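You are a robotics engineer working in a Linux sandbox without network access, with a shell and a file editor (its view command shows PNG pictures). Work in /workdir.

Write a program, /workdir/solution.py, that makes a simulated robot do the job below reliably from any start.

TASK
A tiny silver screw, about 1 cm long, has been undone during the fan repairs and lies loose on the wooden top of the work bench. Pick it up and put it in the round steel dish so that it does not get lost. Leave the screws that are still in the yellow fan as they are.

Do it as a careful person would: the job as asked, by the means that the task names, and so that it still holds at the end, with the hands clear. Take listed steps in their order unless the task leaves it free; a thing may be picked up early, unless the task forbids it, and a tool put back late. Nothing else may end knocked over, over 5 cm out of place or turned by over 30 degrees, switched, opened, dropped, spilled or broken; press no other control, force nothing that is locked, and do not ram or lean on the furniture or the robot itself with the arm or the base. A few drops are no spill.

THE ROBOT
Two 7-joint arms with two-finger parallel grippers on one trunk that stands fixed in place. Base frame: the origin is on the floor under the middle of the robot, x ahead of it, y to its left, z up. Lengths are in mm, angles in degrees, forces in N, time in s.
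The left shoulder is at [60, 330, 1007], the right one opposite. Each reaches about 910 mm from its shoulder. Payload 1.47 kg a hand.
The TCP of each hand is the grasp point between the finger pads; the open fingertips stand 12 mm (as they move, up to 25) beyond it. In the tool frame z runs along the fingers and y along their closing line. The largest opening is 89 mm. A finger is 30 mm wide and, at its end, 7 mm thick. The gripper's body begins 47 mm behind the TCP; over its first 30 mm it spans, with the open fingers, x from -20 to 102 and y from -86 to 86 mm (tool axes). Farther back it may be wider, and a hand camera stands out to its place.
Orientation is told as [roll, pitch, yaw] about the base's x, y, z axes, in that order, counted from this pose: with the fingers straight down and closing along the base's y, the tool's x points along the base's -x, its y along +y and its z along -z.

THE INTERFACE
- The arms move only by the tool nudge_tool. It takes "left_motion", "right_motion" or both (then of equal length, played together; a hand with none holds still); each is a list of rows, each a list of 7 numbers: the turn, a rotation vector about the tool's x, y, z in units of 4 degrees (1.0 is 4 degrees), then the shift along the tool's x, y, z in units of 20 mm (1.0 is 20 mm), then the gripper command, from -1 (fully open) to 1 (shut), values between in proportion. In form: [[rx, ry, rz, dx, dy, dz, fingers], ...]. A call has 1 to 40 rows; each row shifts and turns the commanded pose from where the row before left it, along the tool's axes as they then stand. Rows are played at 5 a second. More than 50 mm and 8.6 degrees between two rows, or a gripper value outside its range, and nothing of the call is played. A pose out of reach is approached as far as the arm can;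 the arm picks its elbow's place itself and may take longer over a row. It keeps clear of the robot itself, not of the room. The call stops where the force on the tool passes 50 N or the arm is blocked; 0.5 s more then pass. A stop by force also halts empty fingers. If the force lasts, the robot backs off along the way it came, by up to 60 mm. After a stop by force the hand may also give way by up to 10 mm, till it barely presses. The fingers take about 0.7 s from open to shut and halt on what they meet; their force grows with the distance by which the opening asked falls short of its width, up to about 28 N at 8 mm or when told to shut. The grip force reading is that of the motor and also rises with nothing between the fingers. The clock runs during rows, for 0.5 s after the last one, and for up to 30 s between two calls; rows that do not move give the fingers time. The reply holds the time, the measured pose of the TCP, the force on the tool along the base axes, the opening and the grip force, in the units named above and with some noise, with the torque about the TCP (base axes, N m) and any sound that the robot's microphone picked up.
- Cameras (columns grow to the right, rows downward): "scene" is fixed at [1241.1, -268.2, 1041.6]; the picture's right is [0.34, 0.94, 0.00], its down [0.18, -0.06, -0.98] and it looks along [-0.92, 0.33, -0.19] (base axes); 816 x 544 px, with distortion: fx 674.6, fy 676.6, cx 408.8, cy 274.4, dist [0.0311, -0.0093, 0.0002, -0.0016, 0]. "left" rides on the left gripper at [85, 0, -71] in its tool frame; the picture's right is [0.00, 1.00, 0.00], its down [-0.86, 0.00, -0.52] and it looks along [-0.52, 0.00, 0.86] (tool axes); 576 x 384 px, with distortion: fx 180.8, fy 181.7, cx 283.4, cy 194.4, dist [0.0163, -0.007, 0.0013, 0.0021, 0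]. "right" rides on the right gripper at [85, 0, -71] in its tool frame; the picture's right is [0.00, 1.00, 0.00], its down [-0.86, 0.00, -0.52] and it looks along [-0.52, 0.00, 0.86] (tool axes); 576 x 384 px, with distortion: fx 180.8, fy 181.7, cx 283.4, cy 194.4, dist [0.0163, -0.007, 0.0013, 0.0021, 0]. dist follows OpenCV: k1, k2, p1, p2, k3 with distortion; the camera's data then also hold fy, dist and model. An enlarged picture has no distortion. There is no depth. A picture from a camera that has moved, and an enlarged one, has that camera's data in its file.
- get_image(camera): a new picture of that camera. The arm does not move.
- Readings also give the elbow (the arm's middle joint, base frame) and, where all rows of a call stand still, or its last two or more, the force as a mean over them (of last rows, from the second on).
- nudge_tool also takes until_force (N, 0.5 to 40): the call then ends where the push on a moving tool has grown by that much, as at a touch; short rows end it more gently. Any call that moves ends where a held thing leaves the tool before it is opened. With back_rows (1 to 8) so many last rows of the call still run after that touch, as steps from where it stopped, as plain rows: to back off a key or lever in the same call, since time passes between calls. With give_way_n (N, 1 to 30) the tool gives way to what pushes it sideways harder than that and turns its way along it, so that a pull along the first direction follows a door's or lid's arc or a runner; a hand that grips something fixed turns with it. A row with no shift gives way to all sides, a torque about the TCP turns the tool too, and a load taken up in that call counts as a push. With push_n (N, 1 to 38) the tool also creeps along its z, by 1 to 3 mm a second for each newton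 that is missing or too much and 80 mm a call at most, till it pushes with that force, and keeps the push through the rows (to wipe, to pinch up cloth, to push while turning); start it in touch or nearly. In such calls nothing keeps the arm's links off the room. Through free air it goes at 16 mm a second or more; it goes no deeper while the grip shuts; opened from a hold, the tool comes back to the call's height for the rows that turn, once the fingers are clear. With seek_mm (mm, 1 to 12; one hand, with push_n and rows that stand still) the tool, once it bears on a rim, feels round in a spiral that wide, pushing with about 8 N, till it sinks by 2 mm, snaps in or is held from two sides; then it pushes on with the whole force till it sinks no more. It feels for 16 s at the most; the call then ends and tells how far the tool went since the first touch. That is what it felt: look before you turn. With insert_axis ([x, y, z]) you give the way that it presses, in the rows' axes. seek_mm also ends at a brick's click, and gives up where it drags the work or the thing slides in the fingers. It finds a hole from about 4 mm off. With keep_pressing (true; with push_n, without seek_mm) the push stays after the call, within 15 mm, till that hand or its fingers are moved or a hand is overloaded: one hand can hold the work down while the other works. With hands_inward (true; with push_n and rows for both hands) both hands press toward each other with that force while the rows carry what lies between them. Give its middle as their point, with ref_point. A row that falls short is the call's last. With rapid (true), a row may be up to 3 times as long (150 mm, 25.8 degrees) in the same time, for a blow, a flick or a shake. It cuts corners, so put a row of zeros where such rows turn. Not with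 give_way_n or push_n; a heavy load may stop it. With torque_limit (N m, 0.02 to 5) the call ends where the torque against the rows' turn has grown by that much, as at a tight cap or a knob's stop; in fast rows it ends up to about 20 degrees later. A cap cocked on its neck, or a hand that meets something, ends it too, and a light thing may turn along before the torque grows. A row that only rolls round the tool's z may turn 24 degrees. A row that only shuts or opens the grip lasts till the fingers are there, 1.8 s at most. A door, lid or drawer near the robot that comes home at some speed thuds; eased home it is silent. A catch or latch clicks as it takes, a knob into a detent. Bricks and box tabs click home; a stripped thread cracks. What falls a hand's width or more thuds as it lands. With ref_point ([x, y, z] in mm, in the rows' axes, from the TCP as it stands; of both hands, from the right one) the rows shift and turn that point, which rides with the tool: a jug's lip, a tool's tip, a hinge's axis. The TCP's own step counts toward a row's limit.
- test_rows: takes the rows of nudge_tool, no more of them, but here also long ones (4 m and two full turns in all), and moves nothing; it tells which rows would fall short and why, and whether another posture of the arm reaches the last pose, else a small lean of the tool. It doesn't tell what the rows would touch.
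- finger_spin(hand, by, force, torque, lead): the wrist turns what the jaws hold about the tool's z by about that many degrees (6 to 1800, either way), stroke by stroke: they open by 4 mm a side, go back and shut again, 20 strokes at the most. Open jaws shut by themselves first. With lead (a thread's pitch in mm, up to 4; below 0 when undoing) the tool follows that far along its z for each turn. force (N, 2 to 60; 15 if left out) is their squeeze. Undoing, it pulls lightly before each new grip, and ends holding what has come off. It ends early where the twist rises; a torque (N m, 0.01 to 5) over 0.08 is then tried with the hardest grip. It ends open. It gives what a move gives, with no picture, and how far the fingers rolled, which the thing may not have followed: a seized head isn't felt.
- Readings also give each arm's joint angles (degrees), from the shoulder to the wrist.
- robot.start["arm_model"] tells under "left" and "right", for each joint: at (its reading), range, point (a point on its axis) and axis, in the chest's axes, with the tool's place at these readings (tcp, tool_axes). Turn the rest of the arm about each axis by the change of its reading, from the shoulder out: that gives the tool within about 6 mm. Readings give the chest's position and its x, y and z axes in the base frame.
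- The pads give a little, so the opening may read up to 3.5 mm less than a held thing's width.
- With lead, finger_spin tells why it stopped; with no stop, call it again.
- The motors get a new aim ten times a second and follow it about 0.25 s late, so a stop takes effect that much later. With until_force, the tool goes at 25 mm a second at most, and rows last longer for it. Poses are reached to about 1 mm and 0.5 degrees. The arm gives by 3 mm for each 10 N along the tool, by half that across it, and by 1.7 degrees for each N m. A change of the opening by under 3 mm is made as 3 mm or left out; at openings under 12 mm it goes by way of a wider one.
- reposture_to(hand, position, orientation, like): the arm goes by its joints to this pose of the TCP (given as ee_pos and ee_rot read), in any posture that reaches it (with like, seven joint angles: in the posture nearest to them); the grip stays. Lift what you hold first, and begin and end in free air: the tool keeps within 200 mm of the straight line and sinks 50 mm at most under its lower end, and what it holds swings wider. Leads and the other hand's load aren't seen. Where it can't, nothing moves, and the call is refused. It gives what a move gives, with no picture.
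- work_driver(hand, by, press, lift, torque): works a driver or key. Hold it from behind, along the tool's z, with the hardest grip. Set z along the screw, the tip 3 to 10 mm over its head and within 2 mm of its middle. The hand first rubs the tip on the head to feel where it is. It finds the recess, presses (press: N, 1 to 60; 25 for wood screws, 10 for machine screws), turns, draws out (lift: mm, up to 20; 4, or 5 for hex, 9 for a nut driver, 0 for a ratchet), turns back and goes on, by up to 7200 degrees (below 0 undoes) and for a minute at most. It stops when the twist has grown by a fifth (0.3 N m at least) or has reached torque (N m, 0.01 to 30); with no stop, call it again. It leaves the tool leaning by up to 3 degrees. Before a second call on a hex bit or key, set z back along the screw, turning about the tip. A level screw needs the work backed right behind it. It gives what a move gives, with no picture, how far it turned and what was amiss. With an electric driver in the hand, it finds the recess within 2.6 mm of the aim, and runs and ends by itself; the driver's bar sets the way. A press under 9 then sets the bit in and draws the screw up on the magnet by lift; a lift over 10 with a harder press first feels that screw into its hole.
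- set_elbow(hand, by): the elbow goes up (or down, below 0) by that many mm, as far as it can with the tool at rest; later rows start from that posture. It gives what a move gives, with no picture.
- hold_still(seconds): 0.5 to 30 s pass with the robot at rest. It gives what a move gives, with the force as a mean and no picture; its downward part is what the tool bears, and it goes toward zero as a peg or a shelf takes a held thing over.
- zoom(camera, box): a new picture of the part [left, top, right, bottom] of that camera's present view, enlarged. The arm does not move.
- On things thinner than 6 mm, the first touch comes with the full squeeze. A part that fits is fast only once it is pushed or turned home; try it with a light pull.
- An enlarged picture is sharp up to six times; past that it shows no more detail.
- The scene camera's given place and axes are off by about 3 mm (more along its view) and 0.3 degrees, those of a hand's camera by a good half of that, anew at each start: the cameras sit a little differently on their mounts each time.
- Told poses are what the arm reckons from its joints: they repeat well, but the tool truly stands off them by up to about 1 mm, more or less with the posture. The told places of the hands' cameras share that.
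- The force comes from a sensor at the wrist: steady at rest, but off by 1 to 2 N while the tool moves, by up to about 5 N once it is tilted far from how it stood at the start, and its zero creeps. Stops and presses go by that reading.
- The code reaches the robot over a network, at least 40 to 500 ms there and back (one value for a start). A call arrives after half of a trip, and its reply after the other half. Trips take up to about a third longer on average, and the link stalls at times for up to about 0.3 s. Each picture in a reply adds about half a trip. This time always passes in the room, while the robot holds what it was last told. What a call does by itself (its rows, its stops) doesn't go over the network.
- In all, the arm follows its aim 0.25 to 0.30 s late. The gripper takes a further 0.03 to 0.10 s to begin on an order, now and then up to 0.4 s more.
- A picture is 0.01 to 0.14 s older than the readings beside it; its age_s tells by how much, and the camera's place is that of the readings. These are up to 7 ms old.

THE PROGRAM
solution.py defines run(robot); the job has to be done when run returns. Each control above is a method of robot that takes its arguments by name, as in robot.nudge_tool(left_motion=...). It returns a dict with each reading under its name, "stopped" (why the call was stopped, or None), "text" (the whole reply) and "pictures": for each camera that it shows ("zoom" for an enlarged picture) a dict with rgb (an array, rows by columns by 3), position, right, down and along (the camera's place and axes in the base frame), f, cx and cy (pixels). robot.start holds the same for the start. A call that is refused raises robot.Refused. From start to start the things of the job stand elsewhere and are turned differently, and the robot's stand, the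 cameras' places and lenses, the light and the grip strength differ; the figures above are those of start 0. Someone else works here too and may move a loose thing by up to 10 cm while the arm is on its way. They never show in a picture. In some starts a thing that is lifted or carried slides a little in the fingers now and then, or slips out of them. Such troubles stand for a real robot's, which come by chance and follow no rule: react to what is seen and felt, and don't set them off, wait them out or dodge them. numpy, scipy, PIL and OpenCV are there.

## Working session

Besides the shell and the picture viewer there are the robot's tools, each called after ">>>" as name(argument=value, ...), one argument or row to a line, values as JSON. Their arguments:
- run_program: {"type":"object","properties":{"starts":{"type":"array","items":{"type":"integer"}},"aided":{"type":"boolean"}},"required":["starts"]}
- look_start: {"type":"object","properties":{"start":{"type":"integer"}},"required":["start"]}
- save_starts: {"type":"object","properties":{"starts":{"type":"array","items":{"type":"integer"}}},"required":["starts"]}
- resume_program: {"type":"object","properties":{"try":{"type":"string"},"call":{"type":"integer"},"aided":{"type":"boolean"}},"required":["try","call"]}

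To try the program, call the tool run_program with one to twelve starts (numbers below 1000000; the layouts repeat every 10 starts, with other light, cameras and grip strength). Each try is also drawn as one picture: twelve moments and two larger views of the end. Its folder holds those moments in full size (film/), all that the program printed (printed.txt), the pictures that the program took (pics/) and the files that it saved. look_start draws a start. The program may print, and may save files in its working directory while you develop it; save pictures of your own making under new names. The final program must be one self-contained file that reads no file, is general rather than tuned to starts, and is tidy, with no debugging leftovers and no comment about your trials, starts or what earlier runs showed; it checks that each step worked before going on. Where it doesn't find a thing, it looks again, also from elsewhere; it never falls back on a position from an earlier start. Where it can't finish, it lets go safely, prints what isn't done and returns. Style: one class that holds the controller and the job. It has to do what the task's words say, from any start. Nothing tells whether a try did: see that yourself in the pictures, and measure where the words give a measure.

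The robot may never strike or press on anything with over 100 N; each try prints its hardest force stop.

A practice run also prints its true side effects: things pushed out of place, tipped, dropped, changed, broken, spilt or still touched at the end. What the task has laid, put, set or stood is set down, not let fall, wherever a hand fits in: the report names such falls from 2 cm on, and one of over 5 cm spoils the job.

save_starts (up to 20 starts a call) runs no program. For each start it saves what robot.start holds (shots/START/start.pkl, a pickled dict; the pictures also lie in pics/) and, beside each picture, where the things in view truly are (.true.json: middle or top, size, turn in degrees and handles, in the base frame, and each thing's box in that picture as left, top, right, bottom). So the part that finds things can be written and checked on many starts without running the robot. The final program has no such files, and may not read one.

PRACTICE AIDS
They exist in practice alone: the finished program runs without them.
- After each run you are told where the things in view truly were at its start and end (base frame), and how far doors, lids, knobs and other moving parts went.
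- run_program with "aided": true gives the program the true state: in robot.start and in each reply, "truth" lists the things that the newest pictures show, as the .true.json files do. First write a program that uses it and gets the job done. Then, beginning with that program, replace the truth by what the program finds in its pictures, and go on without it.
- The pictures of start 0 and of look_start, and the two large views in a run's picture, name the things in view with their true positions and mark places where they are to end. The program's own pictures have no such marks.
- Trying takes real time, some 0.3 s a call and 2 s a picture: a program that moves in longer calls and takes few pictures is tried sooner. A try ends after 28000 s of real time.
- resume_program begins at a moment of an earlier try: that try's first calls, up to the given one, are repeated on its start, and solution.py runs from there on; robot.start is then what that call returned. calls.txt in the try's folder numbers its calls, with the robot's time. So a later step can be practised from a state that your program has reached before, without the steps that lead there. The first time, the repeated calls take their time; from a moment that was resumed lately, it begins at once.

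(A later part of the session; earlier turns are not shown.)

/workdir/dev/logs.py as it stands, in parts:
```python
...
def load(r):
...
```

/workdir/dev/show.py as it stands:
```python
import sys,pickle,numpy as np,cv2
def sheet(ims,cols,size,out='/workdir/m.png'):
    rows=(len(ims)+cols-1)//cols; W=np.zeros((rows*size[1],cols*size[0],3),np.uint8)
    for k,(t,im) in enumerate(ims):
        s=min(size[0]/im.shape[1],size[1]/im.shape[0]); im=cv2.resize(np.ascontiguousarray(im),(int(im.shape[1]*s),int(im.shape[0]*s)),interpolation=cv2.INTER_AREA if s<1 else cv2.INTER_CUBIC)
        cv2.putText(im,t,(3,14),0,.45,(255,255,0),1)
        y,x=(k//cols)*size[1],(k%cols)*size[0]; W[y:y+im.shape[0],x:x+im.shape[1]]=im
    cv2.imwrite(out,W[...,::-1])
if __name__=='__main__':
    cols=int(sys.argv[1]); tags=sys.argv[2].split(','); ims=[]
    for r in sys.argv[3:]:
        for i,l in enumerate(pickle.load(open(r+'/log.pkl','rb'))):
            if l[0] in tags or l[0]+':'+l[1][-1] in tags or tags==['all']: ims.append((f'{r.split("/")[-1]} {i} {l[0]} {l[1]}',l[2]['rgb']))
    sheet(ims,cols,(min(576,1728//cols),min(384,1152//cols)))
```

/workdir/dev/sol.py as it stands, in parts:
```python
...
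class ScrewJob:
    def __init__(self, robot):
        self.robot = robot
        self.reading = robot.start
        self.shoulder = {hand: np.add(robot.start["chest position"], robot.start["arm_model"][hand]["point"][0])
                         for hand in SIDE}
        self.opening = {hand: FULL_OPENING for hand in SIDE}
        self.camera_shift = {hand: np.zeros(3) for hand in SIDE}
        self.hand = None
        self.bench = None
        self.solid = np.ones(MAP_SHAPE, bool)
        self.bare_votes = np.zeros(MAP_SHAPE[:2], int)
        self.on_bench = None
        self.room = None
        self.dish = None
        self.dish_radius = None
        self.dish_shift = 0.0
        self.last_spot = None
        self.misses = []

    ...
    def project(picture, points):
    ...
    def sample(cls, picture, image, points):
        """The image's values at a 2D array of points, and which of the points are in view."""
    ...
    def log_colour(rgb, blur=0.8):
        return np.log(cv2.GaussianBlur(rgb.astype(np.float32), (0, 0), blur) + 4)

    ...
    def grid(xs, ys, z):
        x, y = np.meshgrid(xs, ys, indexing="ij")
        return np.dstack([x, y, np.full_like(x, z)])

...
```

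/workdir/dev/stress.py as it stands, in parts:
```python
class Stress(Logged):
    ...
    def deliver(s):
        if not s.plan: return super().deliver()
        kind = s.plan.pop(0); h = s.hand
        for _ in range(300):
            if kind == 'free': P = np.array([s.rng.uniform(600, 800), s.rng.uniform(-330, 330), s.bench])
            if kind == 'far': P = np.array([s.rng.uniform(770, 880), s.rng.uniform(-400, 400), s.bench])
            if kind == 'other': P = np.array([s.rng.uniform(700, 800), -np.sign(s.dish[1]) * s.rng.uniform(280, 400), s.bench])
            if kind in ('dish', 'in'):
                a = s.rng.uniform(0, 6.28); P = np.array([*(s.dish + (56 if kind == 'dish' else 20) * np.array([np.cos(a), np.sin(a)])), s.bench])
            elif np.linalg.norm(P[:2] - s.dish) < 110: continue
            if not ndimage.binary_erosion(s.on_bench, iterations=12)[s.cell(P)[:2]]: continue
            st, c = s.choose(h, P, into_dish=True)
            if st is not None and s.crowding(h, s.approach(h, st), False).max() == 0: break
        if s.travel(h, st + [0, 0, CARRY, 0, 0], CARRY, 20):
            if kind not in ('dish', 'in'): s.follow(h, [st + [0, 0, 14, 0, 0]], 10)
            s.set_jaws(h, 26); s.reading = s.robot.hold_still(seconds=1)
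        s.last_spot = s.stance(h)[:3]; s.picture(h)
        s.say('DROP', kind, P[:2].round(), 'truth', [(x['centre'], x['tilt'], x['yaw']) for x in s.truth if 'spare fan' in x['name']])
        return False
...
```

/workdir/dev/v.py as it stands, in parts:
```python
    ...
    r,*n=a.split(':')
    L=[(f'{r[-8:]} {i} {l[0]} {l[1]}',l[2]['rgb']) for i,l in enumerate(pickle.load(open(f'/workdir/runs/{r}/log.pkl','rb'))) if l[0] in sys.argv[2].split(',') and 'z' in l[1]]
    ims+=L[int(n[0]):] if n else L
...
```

View /workdir/m.png

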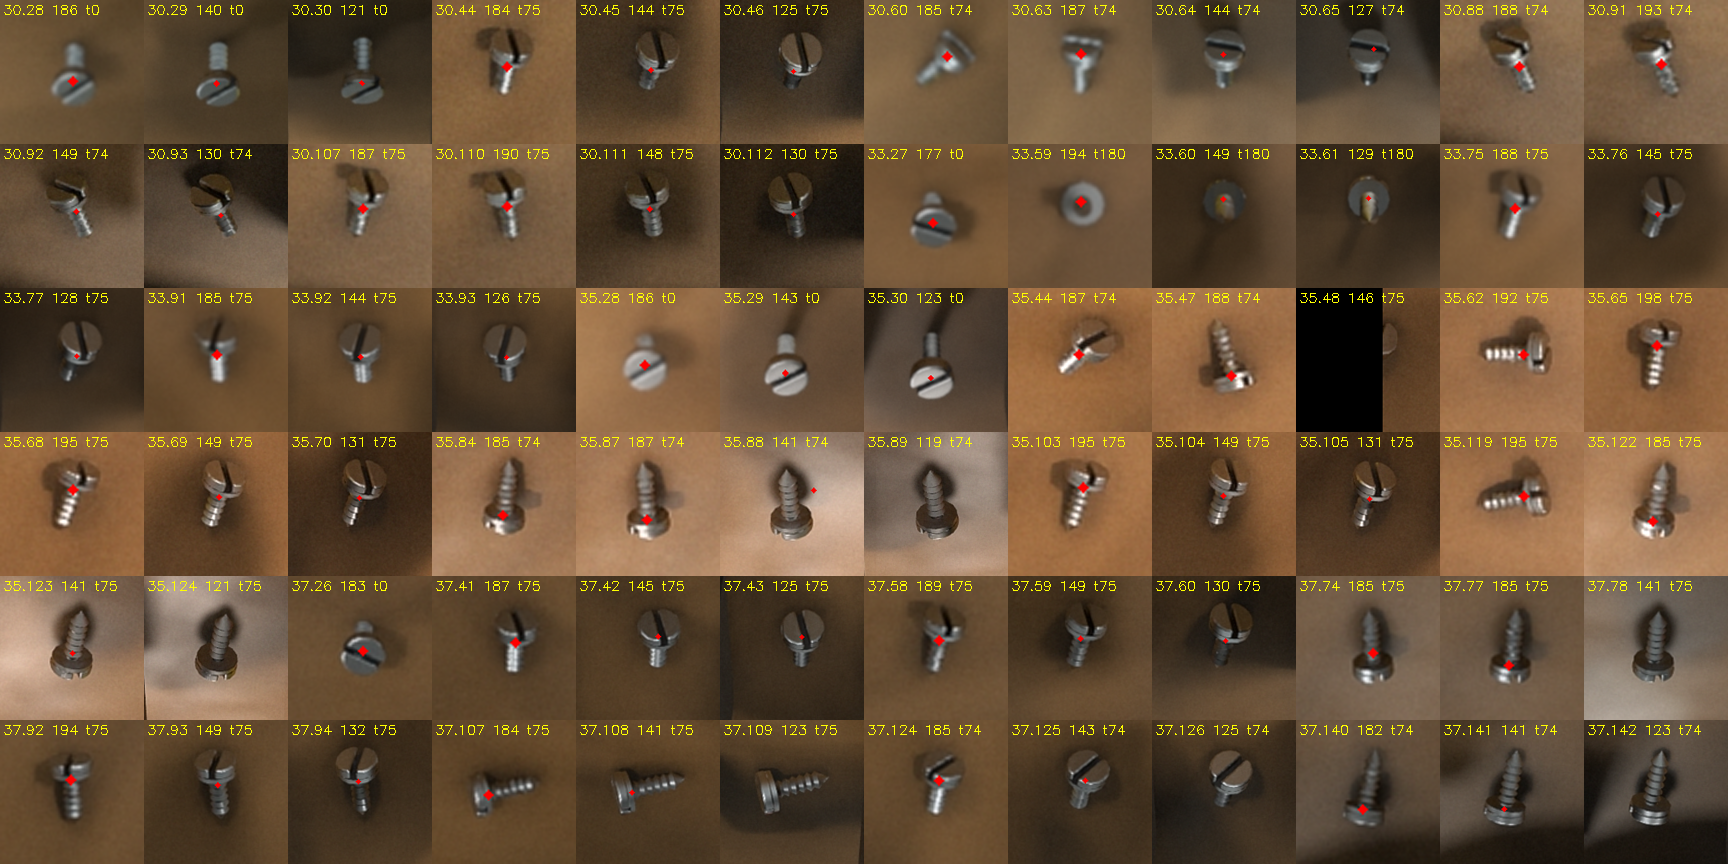

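```bash
cd /workdir/dev && cat > fit.py <<'E'
import pickle,numpy as np,cv2,sys,glob,time
from show import sheet
from sol import ScrewJob as S
from scipy.spatial.transform import Rotation
# rings (distance from head centre toward head top, radius)
HEAD=[(1.2,3.5),(-1.2,3.5)]; SHANK=[(0,1.5),(-7.5,1.5),(-9.8,0.3)]
POST=[(0,0,9.8),(0,180,1.2)]+[(a,74,3.6) for a in range(0,360,15)]
def patch(picture,point):
    eye=picture['position']; d=np.linalg.norm(point-eye); way=(point-eye)/d
    across=np.cross(way,[0,0,1.0]); across/=np.linalg.norm(across)
    frame=np.array([across,np.cross(way,across)])
    offsets=np.dstack(np.meshgrid(*[np.arange(-66,67)/3]*2))
    rgb,seen=S.sample(picture,cv2.GaussianBlur(picture['rgb'].astype(np.float32),(0,0),0.7),point+offsets@frame)
    return dict(rgb=rgb,seen=seen,position=eye,right=frame[0],down=frame[1],along=way,f=3*d,cx=66,cy=66)
def edges(im,soft):
    dy,dx=np.gradient(im,axis=(0,1))
    z=((dx+1j*dy)**2).reshape(*im.shape[:2],-1).sum(2)
    z=z/(np.abs(z)+soft**2)
    return np.dstack([z.real,z.imag]).astype(np.float32)
def rings(yaw,tilt):
    R=Rotation.from_euler('ZY',[yaw,tilt],degrees=True).as_matrix(); t=np.linspace(0,2*np.pi,24)
    return [np.array([(r*np.cos(a),r*np.sin(a),z) for z,r in part for a in t])@R.T for part in (HEAD,SHANK)],R[:,2]
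RINGS=[rings(*p[:2]) for p in POST]
def fit(pictures,spot,bench,soft=0.05):
    span=np.arange(-14,14.1,0.5); sc=np.zeros((len(pictures),len(POST),len(span),len(span)))
    for i,picture in enumerate(pictures):
        p=patch(picture,spot); e=edges(S.log_colour(p['rgb'],0.8),soft)*p['seen'][...,None]
        e=cv2.copyMakeBorder(e,36,36,36,36,cv2.BORDER_CONSTANT)
        for k,(yaw,tilt,h) in enumerate(POST):
            m=np.zeros((73,73),np.uint8)
            for part in RINGS[k][0]:
                q=np.round((part@np.array([p['right'],p['down']]).T*3+36)*16).astype(np.int32)
                cv2.fillConvexPoly(m,cv2.convexHull(q),255,cv2.LINE_8,4)
            t=edges(cv2.GaussianBlur(m.astype(np.float32)/255,(0,0),1.0),0.3)
            t/=np.linalg.norm(t,axis=2).sum()**POW*180**(1-POW)
            sc[i,k]=S.sample(p,cv2.matchTemplate(e,t,cv2.TM_CCORR),S.grid(spot[0]+span,spot[1]+span,bench+h))[0]
    tot=sc.sum(0); k,a,b=np.unravel_index(tot.argmax(),tot.shape)
    head=np.array([spot[0]+span[a],spot[1]+span[b],bench+POST[k][2]])
    return k,head,sc[:,k,a,b],tot.reshape(len(POST),-1).max(1)/len(pictures)
POW=0.75
def groups(runs):
    for r in runs:
        L=pickle.load(open(f'{r}/log.pkl','rb')); G=[]
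        for i,(tag,cam,p,m) in enumerate(L):
            if tag!='close': continue
            t=[x for x in m['truth'] or [] if 'spare fan' in x['name']]
            if not t: continue
            if G and (G[-1][0]!=i-1 or G[-1][2]['centre']!=t[0]['centre']): yield r,G; G=[]
            G.append((i,p,t[0]))
        if G: yield r,G
if __name__=='__main__':
    ims=[]; rng=np.random.default_rng(0)
    for r,G in groups(sorted(sum([glob.glob('/workdir/runs/'+a) for a in sys.argv[1:]],[]))):
        t=G[0][2]; c=np.array(t['centre']); spot=np.append(c[:2]+rng.uniform(-3,3,2),765)
        t0=time.time(); k,head,s,tot=fit([g[1] for g in G],spot,760.); dt=time.time()-t0
        k1,h1,s1,tot1=fit([G[0][1]],spot,760.)
        cen=head-4.3*RINGS[k][1]
        print(r[-7:],G[0][0],len(G),'tilt',t['tilt'],'fit',POST[k][:2],'hover',POST[k1][:2],'err',(cen-c)[:2].round(1),'hovererr',(h1-4.3*RINGS[k1][1]-c)[:2].round(1),s.round(2),'class',np.round([tot[0],tot[1],tot[2:].max()],2))
        for g in (G[0],G[-1]):
            p=patch(g[1],spot); im=cv2.resize(p['rgb'].astype(np.uint8),None,fx=3,fy=3,interpolation=cv2.INTER_CUBIC)
            for part in RINGS[k][0]:
                u,v=S.project(p,head+part); cv2.polylines(im,[cv2.convexHull((np.stack([u,v],1)*3+1).round().astype(np.int32))],True,(255,0,0))
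            ims.append((f'{r[-2:]}.{g[0]}',im[80:-80,80:-80]))
    print(dt); sheet(ims[:96],12,(144,144))
E
python3 fit.py '005_*' '006_*' '007_*'
```

```text
start20 28 3 tilt 0 fit (0, 0) hover (345, 74) err [-1.7  0.1] hovererr [ 0.3 -0.3] [0.41 0.53 0.45] class [0.46 0.2  0.35]
start21 28 1 tilt 0 fit (0, 180) hover (0, 180) err [-4.3 -3.9] hovererr [-4.3 -3.9] [0.56] class [0.56 0.56 0.35]
start21 31 3 tilt 0 fit (0, 0) hover (0, 180) err [-2.6 -3. ] hovererr [-3.6 -3.5] [0.49 0.49 0.49] class [0.49 0.39 0.27]
_start1 26 1 tilt 0 fit (0, 0) hover (0, 0) err [-0.4 -0.1] hovererr [-0.4 -0.1] [0.61] class [0.61 0.6  0.3 ]
_start1 29 3 tilt 0 fit (0, 0) hover (0, 180) err [0.3 0.6] hovererr [-1.2 -0.4] [0.39 0.55 0.5 ] class [0.48 0.44 0.25]
start14 28 3 tilt 0 fit (0, 0) hover (0, 0) err [-1.1  1. ] hovererr [-1.1  1. ] [0.48 0.49 0.46] class [0.48 0.27 0.33]
start22 27 1 tilt 0 fit (0, 0) hover (0, 0) err [-2.9 -0.3] hovererr [-2.9 -0.3] [0.43] class [0.43 0.4  0.39]
start23 29 1 tilt 0 fit (105, 74) hover (105, 74) err [0.9 0.6] hovererr [0.9 0.6] [0.42] class [0.42 0.32 0.42]
start23 32 1 tilt 0 fit (0, 0) hover (0, 0) err [-1.8 -1.3] hovererr [-1.8 -1.3] [0.41] class [0.41 0.29 0.34]
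start23 33 1 tilt 75 fit (150, 74) hover (150, 74) err [ -1.1 -15.5] hovererr [ -1.1 -15.5] [0.18] class [0.12 0.13 0.18]
start23 47 3 tilt 75 fit (90, 74) hover (90, 74) err [ 0.7 -0.4] hovererr [1.2 1.1] [0.39 0.46 0.5 ] class [0.19 0.24 0.45]
start25 27 1 tilt 0 fit (0, 0) hover (0, 0) err [-0.5 -0.1] hovererr [-0.5 -0.1] [0.45] class [0.45 0.42 0.37]
start25 28 1 tilt 180 fit (0, 74) hover (0, 74) err [-17.4  -7.7] hovererr [-17.4  -7.7] [0.] class [0. 0. 0.]
start25 41 3 tilt 180 fit (0, 180) hover (0, 180) err [-0.   1.9] hovererr [-0.   1.4] [0.5  0.41 0.36] class [0.19 0.42 0.4 ]
start26 26 3 tilt 0 fit (0, 0) hover (0, 0) err [-2.9 -1.1] hovererr [-1.9 -1.6] [0.42 0.64 0.58] class [0.55 0.38 0.34]
start27 28 3 tilt 0 fit (0, 0) hover (0, 0) err [-0.9 -3.2] hovererr [-1.9 -3.2] [0.33 0.46 0.46] class [0.42 0.18 0.22]
start28 26 3 tilt 0 fit (0, 0) hover (0, 0) err [-1.2 -0.2] hovererr [-1.7 -0.2] [0.48 0.53 0.53] class [0.51 0.25 0.27]
start29 28 3 tilt 0 fit (0, 0) hover (0, 0) err [-2.3  0.4] hovererr [-2.3 -0.1] [0.37 0.5  0.36] class [0.41 0.18 0.28]
start30 28 3 tilt 0 fit (0, 0) hover (0, 0) err [-2.1  0.3] hovererr [-1.6 -0.2] [0.45 0.53 0.34] class [0.44 0.18 0.42]
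start30 44 3 tilt 75 fit (315, 74) hover (315, 74) err [ 0.7 -0.9] hovererr [2.7 0.1] [0.45 0.35 0.4 ] class [0.2  0.25 0.4 ]
start30 60 1 tilt 74 fit (120, 74) hover (120, 74) err [-1.5  0.4] hovererr [-1.5  0.4] [0.42] class [0.25 0.23 0.42]
start30 63 3 tilt 74 fit (120, 74) hover (105, 74) err [-0.4  1.4] hovererr [-1.4  1. ] [0.31 0.31 0.33] class [0.14 0.29 0.32]
start30 88 1 tilt 74 fit (0, 180) hover (0, 180) err [4.8 1.3] hovererr [4.8 1.3] [0.44] class [0.42 0.44 0.39]
start30 91 3 tilt 74 fit (30, 74) hover (0, 180) err [3.3 0.2] hovererr [4.9 1.2] [0.42 0.22 0.23] class [0.17 0.27 0.29]
start30 107 1 tilt 75 fit (345, 74) hover (345, 74) err [ 1.5 -0.4] hovererr [ 1.5 -0.4] [0.39] class [0.19 0.25 0.39]
start30 110 3 tilt 75 fit (345, 74) hover (345, 74) err [ 1.2 -1. ] hovererr [ 1.2 -1. ] [0.44 0.47 0.47] class [0.26 0.26 0.46]
start33 27 1 tilt 0 fit (0, 0) hover (0, 0) err [-1.2 -1.1] hovererr [-1.2 -1.1] [0.41] class [0.41 0.29 0.32]
start33 59 3 tilt 180 fit (0, 180) hover (0, 0) err [ 1.5 -1.1] hovererr [ 2.  -1.6] [0.7  0.5  0.53] class [0.41 0.58 0.33]
start33 75 3 tilt 75 fit (300, 74) hover (300, 74) err [ 0.6 -0.6] hovererr [ 2.6 -0.1] [0.43 0.48 0.42] class [0.24 0.31 0.44]
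start33 91 3 tilt 75 fit (240, 74) hover (240, 74) err [-0.5 -0.6] hovererr [-0.5 -1.1] [0.48 0.53 0.4 ] class [0.22 0.4  0.47]
start35 28 3 tilt 0 fit (0, 0) hover (0, 0) err [-1.6 -0.3] hovererr [-1.6 -0.3] [0.54 0.56 0.54] class [0.55 0.23 0.31]
start35 44 1 tilt 74 fit (165, 74) hover (165, 74) err [-2.5 -0.6] hovererr [-2.5 -0.6] [0.41] class [0.16 0.15 0.41]
start35 47 1 tilt 74 fit (150, 74) hover (150, 74) err [ 1.4 -0. ] hovererr [ 1.4 -0. ] [0.37] class [0.21 0.2  0.37]
start35 48 1 tilt 75 fit (300, 74) hover (300, 74) err [ 0.1 -1.8] hovererr [ 0.1 -1.8] [0.16] class [0.13 0.14 0.16]
start35 62 1 tilt 75 fit (285, 74) hover (285, 74) err [2.6 0.6] hovererr [2.6 0.6] [0.46] class [0.26 0.25 0.46]
start35 65 1 tilt 75 fit (285, 74) hover (285, 74) err [ 0.7 -0.4] hovererr [ 0.7 -0.4] [0.52] class [0.28 0.3  0.52]
start35 68 3 tilt 75 fit (285, 74) hover (300, 74) err [ 1.1 -0.8] hovererr [ 1.6 -0.2] [0.48 0.28 0.41] class [0.22 0.24 0.39]
start35 84 1 tilt 74 fit (300, 74) hover (300, 74) err [-2.1  2.6] hovererr [-2.1  2.6] [0.45] class [0.37 0.36 0.45]
start35 87 3 tilt 74 fit (300, 74) hover (300, 74) err [-1.3  1.6] hovererr [-1.8  1.6] [0.43 0.45 0.43] class [0.38 0.36 0.44]
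start35 103 3 tilt 75 fit (285, 74) hover (300, 74) err [ 1.1 -0.7] hovererr [ 2.1 -0.2] [0.48 0.42 0.36] class [0.21 0.19 0.42]
start35 119 1 tilt 75 fit (315, 74) hover (315, 74) err [2.6 1.9] hovererr [2.6 1.9] [0.54] class [0.21 0.2  0.54]
start35 122 3 tilt 75 fit (0, 0) hover (300, 74) err [-4.8  6.7] hovererr [-1.4  1.8] [0.3  0.44 0.45] class [0.39 0.34 0.39]
start35 149 1 tilt 74 fit (0, 0) hover (0, 0) err [-14.5 -12.6] hovererr [-14.5 -12.6] [0.] class [0. 0. 0.]
start37 26 1 tilt 0 fit (0, 0) hover (0, 0) err [-2.2 -0.4] hovererr [-2.2 -0.4] [0.44] class [0.44 0.31 0.32]
start37 27 1 tilt 75 fit (0, 0) hover (0, 0) err [-16.3 -12.6] hovererr [-16.3 -12.6] [0.] class [0. 0. 0.]
start37 41 3 tilt 75 fit (240, 74) hover (240, 74) err [-1.9 -0.1] hovererr [-1.4 -0.1] [0.45 0.49 0.47] class [0.23 0.45 0.47]
start37 58 3 tilt 75 fit (330, 74) hover (330, 74) err [ 1.5 -0.8] hovererr [ 1.  -0.8] [0.42 0.44 0.43] class [0.28 0.3  0.43]
start37 74 1 tilt 75 fit (300, 74) hover (300, 74) err [-0.7  1.3] hovererr [-0.7  1.3] [0.48] class [0.39 0.42 0.48]
start37 77 2 tilt 75 fit (120, 74) hover (300, 74) err [-1.5  1.3] hovererr [-1.2  0.4] [0.41 0.51] class [0.38 0.42 0.46]
start37 92 3 tilt 75 fit (300, 74) hover (300, 74) err [ 0.3 -1. ] hovererr [ 0.3 -0.5] [0.48 0.47 0.41] class [0.22 0.31 0.45]
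start37 107 3 tilt 75 fit (285, 74) hover (285, 74) err [-2.2 -0.6] hovererr [-1.2 -0.1] [0.39 0.51 0.51] class [0.14 0.17 0.47]
start37 124 3 tilt 74 fit (270, 74) hover (270, 74) err [-0.2 -1.3] hovererr [ 0.3 -1.3] [0.45 0.57 0.46] class [0.18 0.35 0.49]
start37 140 3 tilt 74 fit (255, 74) hover (255, 74) err [-0.8  1.7] hovererr [-0.8  1.2] [0.34 0.38 0.32] class [0.24 0.25 0.35]
0.25316381454467773
```

View /workdir/m.png

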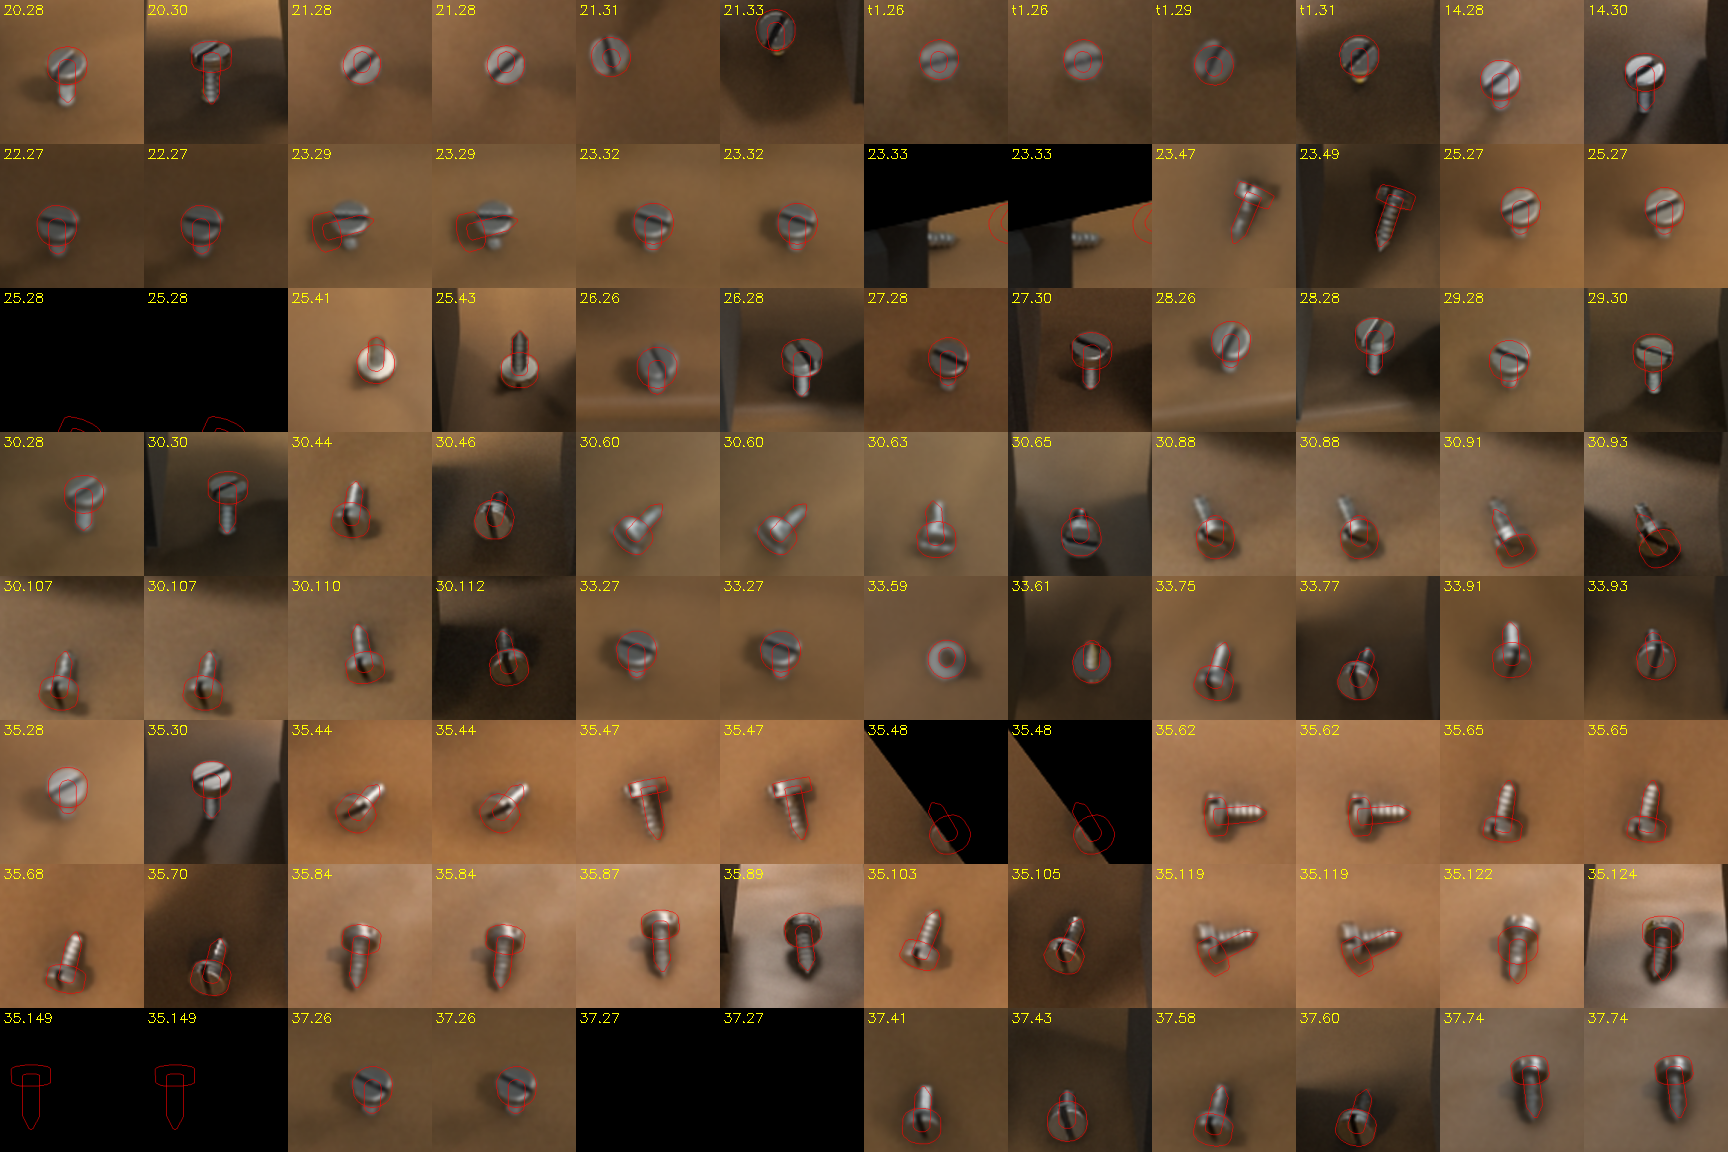

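```bash
cd /workdir/dev && cat > fit2.py <<'E'
import fit as F, numpy as np, glob
GR=[(r,G) for r,G in F.groups(sorted(glob.glob('/workdir/runs/00[567]_*'))) if len(G)==3]
def setup(th,L,cone,rs,hs,hl,tilt,rh=3.5):
    F.HEAD[:]=[(th/2,rh),(-th/2,rh)]; F.SHANK[:]=[(0,rs),(-L+cone,rs),(-L,0.3)]
    F.POST[:]=[(0,0,hs),(0,180,th/2)]+[(a,tilt,hl) for a in range(0,360,15)]
    F.RINGS[:]=[F.rings(*p[:2]) for p in F.POST]
def ev(par,soft=0.05,verbose=False):
    setup(*par); out=[]
    for r,G in GR:
        t=G[0][2]; c=np.array(t['centre']); spot=np.append(c[:2],765)
        k,head,s,tot=F.fit([g[1] for g in G],spot,760.,soft)
        cls=0 if t['tilt']<30 else 1 if t['tilt']>150 else 2
        cs=np.array([tot[0],tot[1],tot[2:].max()])
        ax=F.RINGS[k][1]; d=(head-c)[:2]; w=(c-G[-1][1]['position'])[:2]; w/=np.linalg.norm(w)
        out.append((cls,cs[cls],cs[cls]-np.delete(cs,cls).max(),d@w,d@ax[:2],ax[:2]@w))
    o=np.array(out); 
    if verbose: print(o.round(2))
    return o
base=[2.4,9.8,2.3,1.5,9.8,3.6,74,3.5]
def show(p,**k):
    o=ev(p,**k); print(p,k,[o[o[:,0]==c,1].mean().round(3) for c in (0,1,2)],'margin',np.sort(o[:,2])[:4].round(2),'along-view',o[o[:,0]==0,3].mean().round(1),flush=True)
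if __name__=='__main__':
    show(base)
    for i,vals in [(0,(1.8,3.0)),(1,(10.8,11.8)),(2,(1.5,3)),(3,(1.25,1.75)),(4,(9,10.8)),(5,(2.8,4.4)),(6,(80,)),(7,(3.3,3.7))]:
        for v in vals:
            p=list(base); p[i]=v; show(p)
E
time python3 fit2.py
```

```text
[2.4, 9.8, 2.3, 1.5, 9.8, 3.6, 74, 3.5] {} [np.float64(0.473), np.float64(0.502), np.float64(0.419)] margin [-0.01  0.01  0.02  0.02] along-view -1.1
[1.8, 9.8, 2.3, 1.5, 9.8, 3.6, 74, 3.5] {} [np.float64(0.47), np.float64(0.536), np.float64(0.421)] margin [0.   0.01 0.02 0.03] along-view -1.1
[3.0, 9.8, 2.3, 1.5, 9.8, 3.6, 74, 3.5] {} [np.float64(0.462), np.float64(0.491), np.float64(0.405)] margin [-0.03 -0.02  0.01  0.03] along-view -1.2
[2.4, 10.8, 2.3, 1.5, 9.8, 3.6, 74, 3.5] {} [np.float64(0.487), np.float64(0.508), np.float64(0.433)] margin [0.04 0.04 0.04 0.04] along-view -1.0
[2.4, 11.8, 2.3, 1.5, 9.8, 3.6, 74, 3.5] {} [np.float64(0.47), np.float64(0.491), np.float64(0.42)] margin [0.03 0.03 0.06 0.06] along-view -0.8
[2.4, 9.8, 1.5, 1.5, 9.8, 3.6, 74, 3.5] {} [np.float64(0.489), np.float64(0.506), np.float64(0.427)] margin [-0.01  0.01  0.03  0.03] along-view -1.1
[2.4, 9.8, 3, 1.5, 9.8, 3.6, 74, 3.5] {} [np.float64(0.464), np.float64(0.506), np.float64(0.418)] margin [0.01 0.02 0.02 0.03] along-view -1.0
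[2.4, 9.8, 2.3, 1.25, 9.8, 3.6, 74, 3.5] {} [np.float64(0.471), np.float64(0.501), np.float64(0.435)] margin [0.01 0.02 0.02 0.03] along-view -1.0
[2.4, 9.8, 2.3, 1.75, 9.8, 3.6, 74, 3.5] {} [np.float64(0.472), np.float64(0.504), np.float64(0.406)] margin [-0.02 -0.01  0.01  0.02] along-view -1.1
[2.4, 9.8, 2.3, 1.5, 9, 3.6, 74, 3.5] {} [np.float64(0.479), np.float64(0.502), np.float64(0.419)] margin [-0.    0.01  0.02  0.02] along-view -0.5
[2.4, 9.8, 2.3, 1.5, 10.8, 3.6, 74, 3.5] {} [np.float64(0.463), np.float64(0.502), np.float64(0.419)] margin [-0.    0.01  0.01  0.02] along-view -1.0
[2.4, 9.8, 2.3, 1.5, 9.8, 2.8, 74, 3.5] {} [np.float64(0.473), np.float64(0.502), np.float64(0.417)] margin [-0.    0.01  0.02  0.02] along-view -1.1
[2.4, 9.8, 2.3, 1.5, 9.8, 4.4, 74, 3.5] {} [np.float64(0.473), np.float64(0.502), np.float64(0.413)] margin [-0.01 -0.    0.    0.01] along-view -1.1
[2.4, 9.8, 2.3, 1.5, 9.8, 3.6, 80, 3.5] {} [np.float64(0.473), np.float64(0.502), np.float64(0.42)] margin [-0.03  0.01  0.02  0.03] along-view -1.1
[2.4, 9.8, 2.3, 1.5, 9.8, 3.6, 74, 3.3] {} [np.float64(0.47), np.float64(0.558), np.float64(0.432)] margin [-0.01  0.02  0.03  0.04] along-view -0.3
[2.4, 9.8, 2.3, 1.5, 9.8, 3.6, 74, 3.7] {} [np.float64(0.456), np.float64(0.458), np.float64(0.4)] margin [-0.05 -0.01  0.    0.04] along-view -1.1
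real	2m19.386s
user	2m16.699s
sys	0m0.251s
```

```bash
cd /workdir/dev && cat > fit3.py <<'E'
from fit2 import *
import sys
b=[2.0,10.8,2.0,1.35,9.5,3.4,76,3.35]
if sys.argv[1]=='a':
    show(b); show(b,soft=0.03); show(b,soft=0.08)
    F.POW=0.5; show(b); F.POW=1; show(b); F.POW=.75
else:
    np.set_printoptions(suppress=True); ev(b,verbose=True)
    show([2.0,11.3,2.0,1.35,9.5,3.4,76,3.35]); show([2.0,10.8,1.2,1.35,9.5,3.4,76,3.35])
E
(python3 fit3.py a > /tmp/a.txt &) ; python3 fit3.py b; sleep 20; cat /tmp/a.txt
```

```text
[[ 0.    0.49  0.16 -0.97  0.    0.  ]
 [ 0.    0.48  0.1   4.06  0.    0.  ]
 [ 0.    0.52  0.1  -0.33  0.    0.  ]
 [ 0.    0.48  0.13 -0.94  0.    0.  ]
 [ 2.    0.46  0.25  3.71  3.88  0.93]
 [ 1.    0.46  0.02 -1.    0.   -0.  ]
 [ 0.    0.54  0.17 -2.07  0.    0.  ]
 [ 0.    0.46  0.26 -1.09  0.    0.  ]
 [ 0.    0.52  0.26 -0.97  0.    0.  ]
 [ 0.    0.47  0.21 -1.88  0.    0.  ]
 [ 0.    0.47  0.07 -1.49  0.    0.  ]
 [ 2.    0.44  0.18 -5.2   5.15 -0.96]
 [ 2.    0.33  0.03 -5.59  5.41 -0.97]
 [ 2.    0.33  0.09 -6.72  6.67 -0.89]
 [ 2.    0.45  0.15 -5.38  5.19 -0.96]
 [ 1.    0.61  0.16 -1.8   0.   -0.  ]
 [ 2.    0.52  0.19 -5.    4.99 -0.95]
 [ 2.    0.51  0.09 -5.13  4.99 -0.97]
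 [ 0.    0.56  0.24 -0.61  0.    0.  ]
 [ 2.    0.41  0.17 -5.37  5.19 -0.95]
 [ 2.    0.54  0.16  2.69  2.59  0.97]
 [ 2.    0.47  0.22 -5.23  5.19 -0.91]
 [ 2.    0.5   0.12  2.21  2.17  0.97]
 [ 2.    0.56  0.09 -5.47  5.3  -0.97]
 [ 2.    0.39  0.09 -5.52  5.41 -0.95]
 [ 2.    0.48  0.16 -5.11  4.99 -0.96]
 [ 2.    0.48  0.31 -1.72  3.78  0.13]
 [ 2.    0.56  0.23 -5.42  5.34 -0.96]
 [ 2.    0.4   0.15  2.61  2.72  0.95]]
[2.0, 11.3, 2.0, 1.35, 9.5, 3.4, 76, 3.35] {} [np.float64(0.493), np.float64(0.521), np.float64(0.451)] margin [0.01 0.03 0.08 0.08] along-view -0.6
[2.0, 10.8, 1.2, 1.35, 9.5, 3.4, 76, 3.35] {} [np.float64(0.502), np.float64(0.519), np.float64(0.453)] margin [0.01 0.03 0.07 0.08] along-view -0.6
[2.0, 10.8, 2.0, 1.35, 9.5, 3.4, 76, 3.35] {} [np.float64(0.498), np.float64(0.535), np.float64(0.459)] margin [0.02 0.03 0.07 0.09] along-view -0.6
[2.0, 10.8, 2.0, 1.35, 9.5, 3.4, 76, 3.35] {'soft': 0.03} [np.float64(0.531), np.float64(0.568), np.float64(0.496)] margin [0.03 0.03 0.05 0.06] along-view -0.7
[2.0, 10.8, 2.0, 1.35, 9.5, 3.4, 76, 3.35] {'soft': 0.08} [np.float64(0.449), np.float64(0.482), np.float64(0.408)] margin [0.01 0.03 0.06 0.08] along-view -0.6
[2.0, 10.8, 2.0, 1.35, 9.5, 3.4, 76, 3.35] {} [np.float64(0.45), np.float64(0.473), np.float64(0.427)] margin [0.02 0.03 0.06 0.08] along-view -0.6
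```

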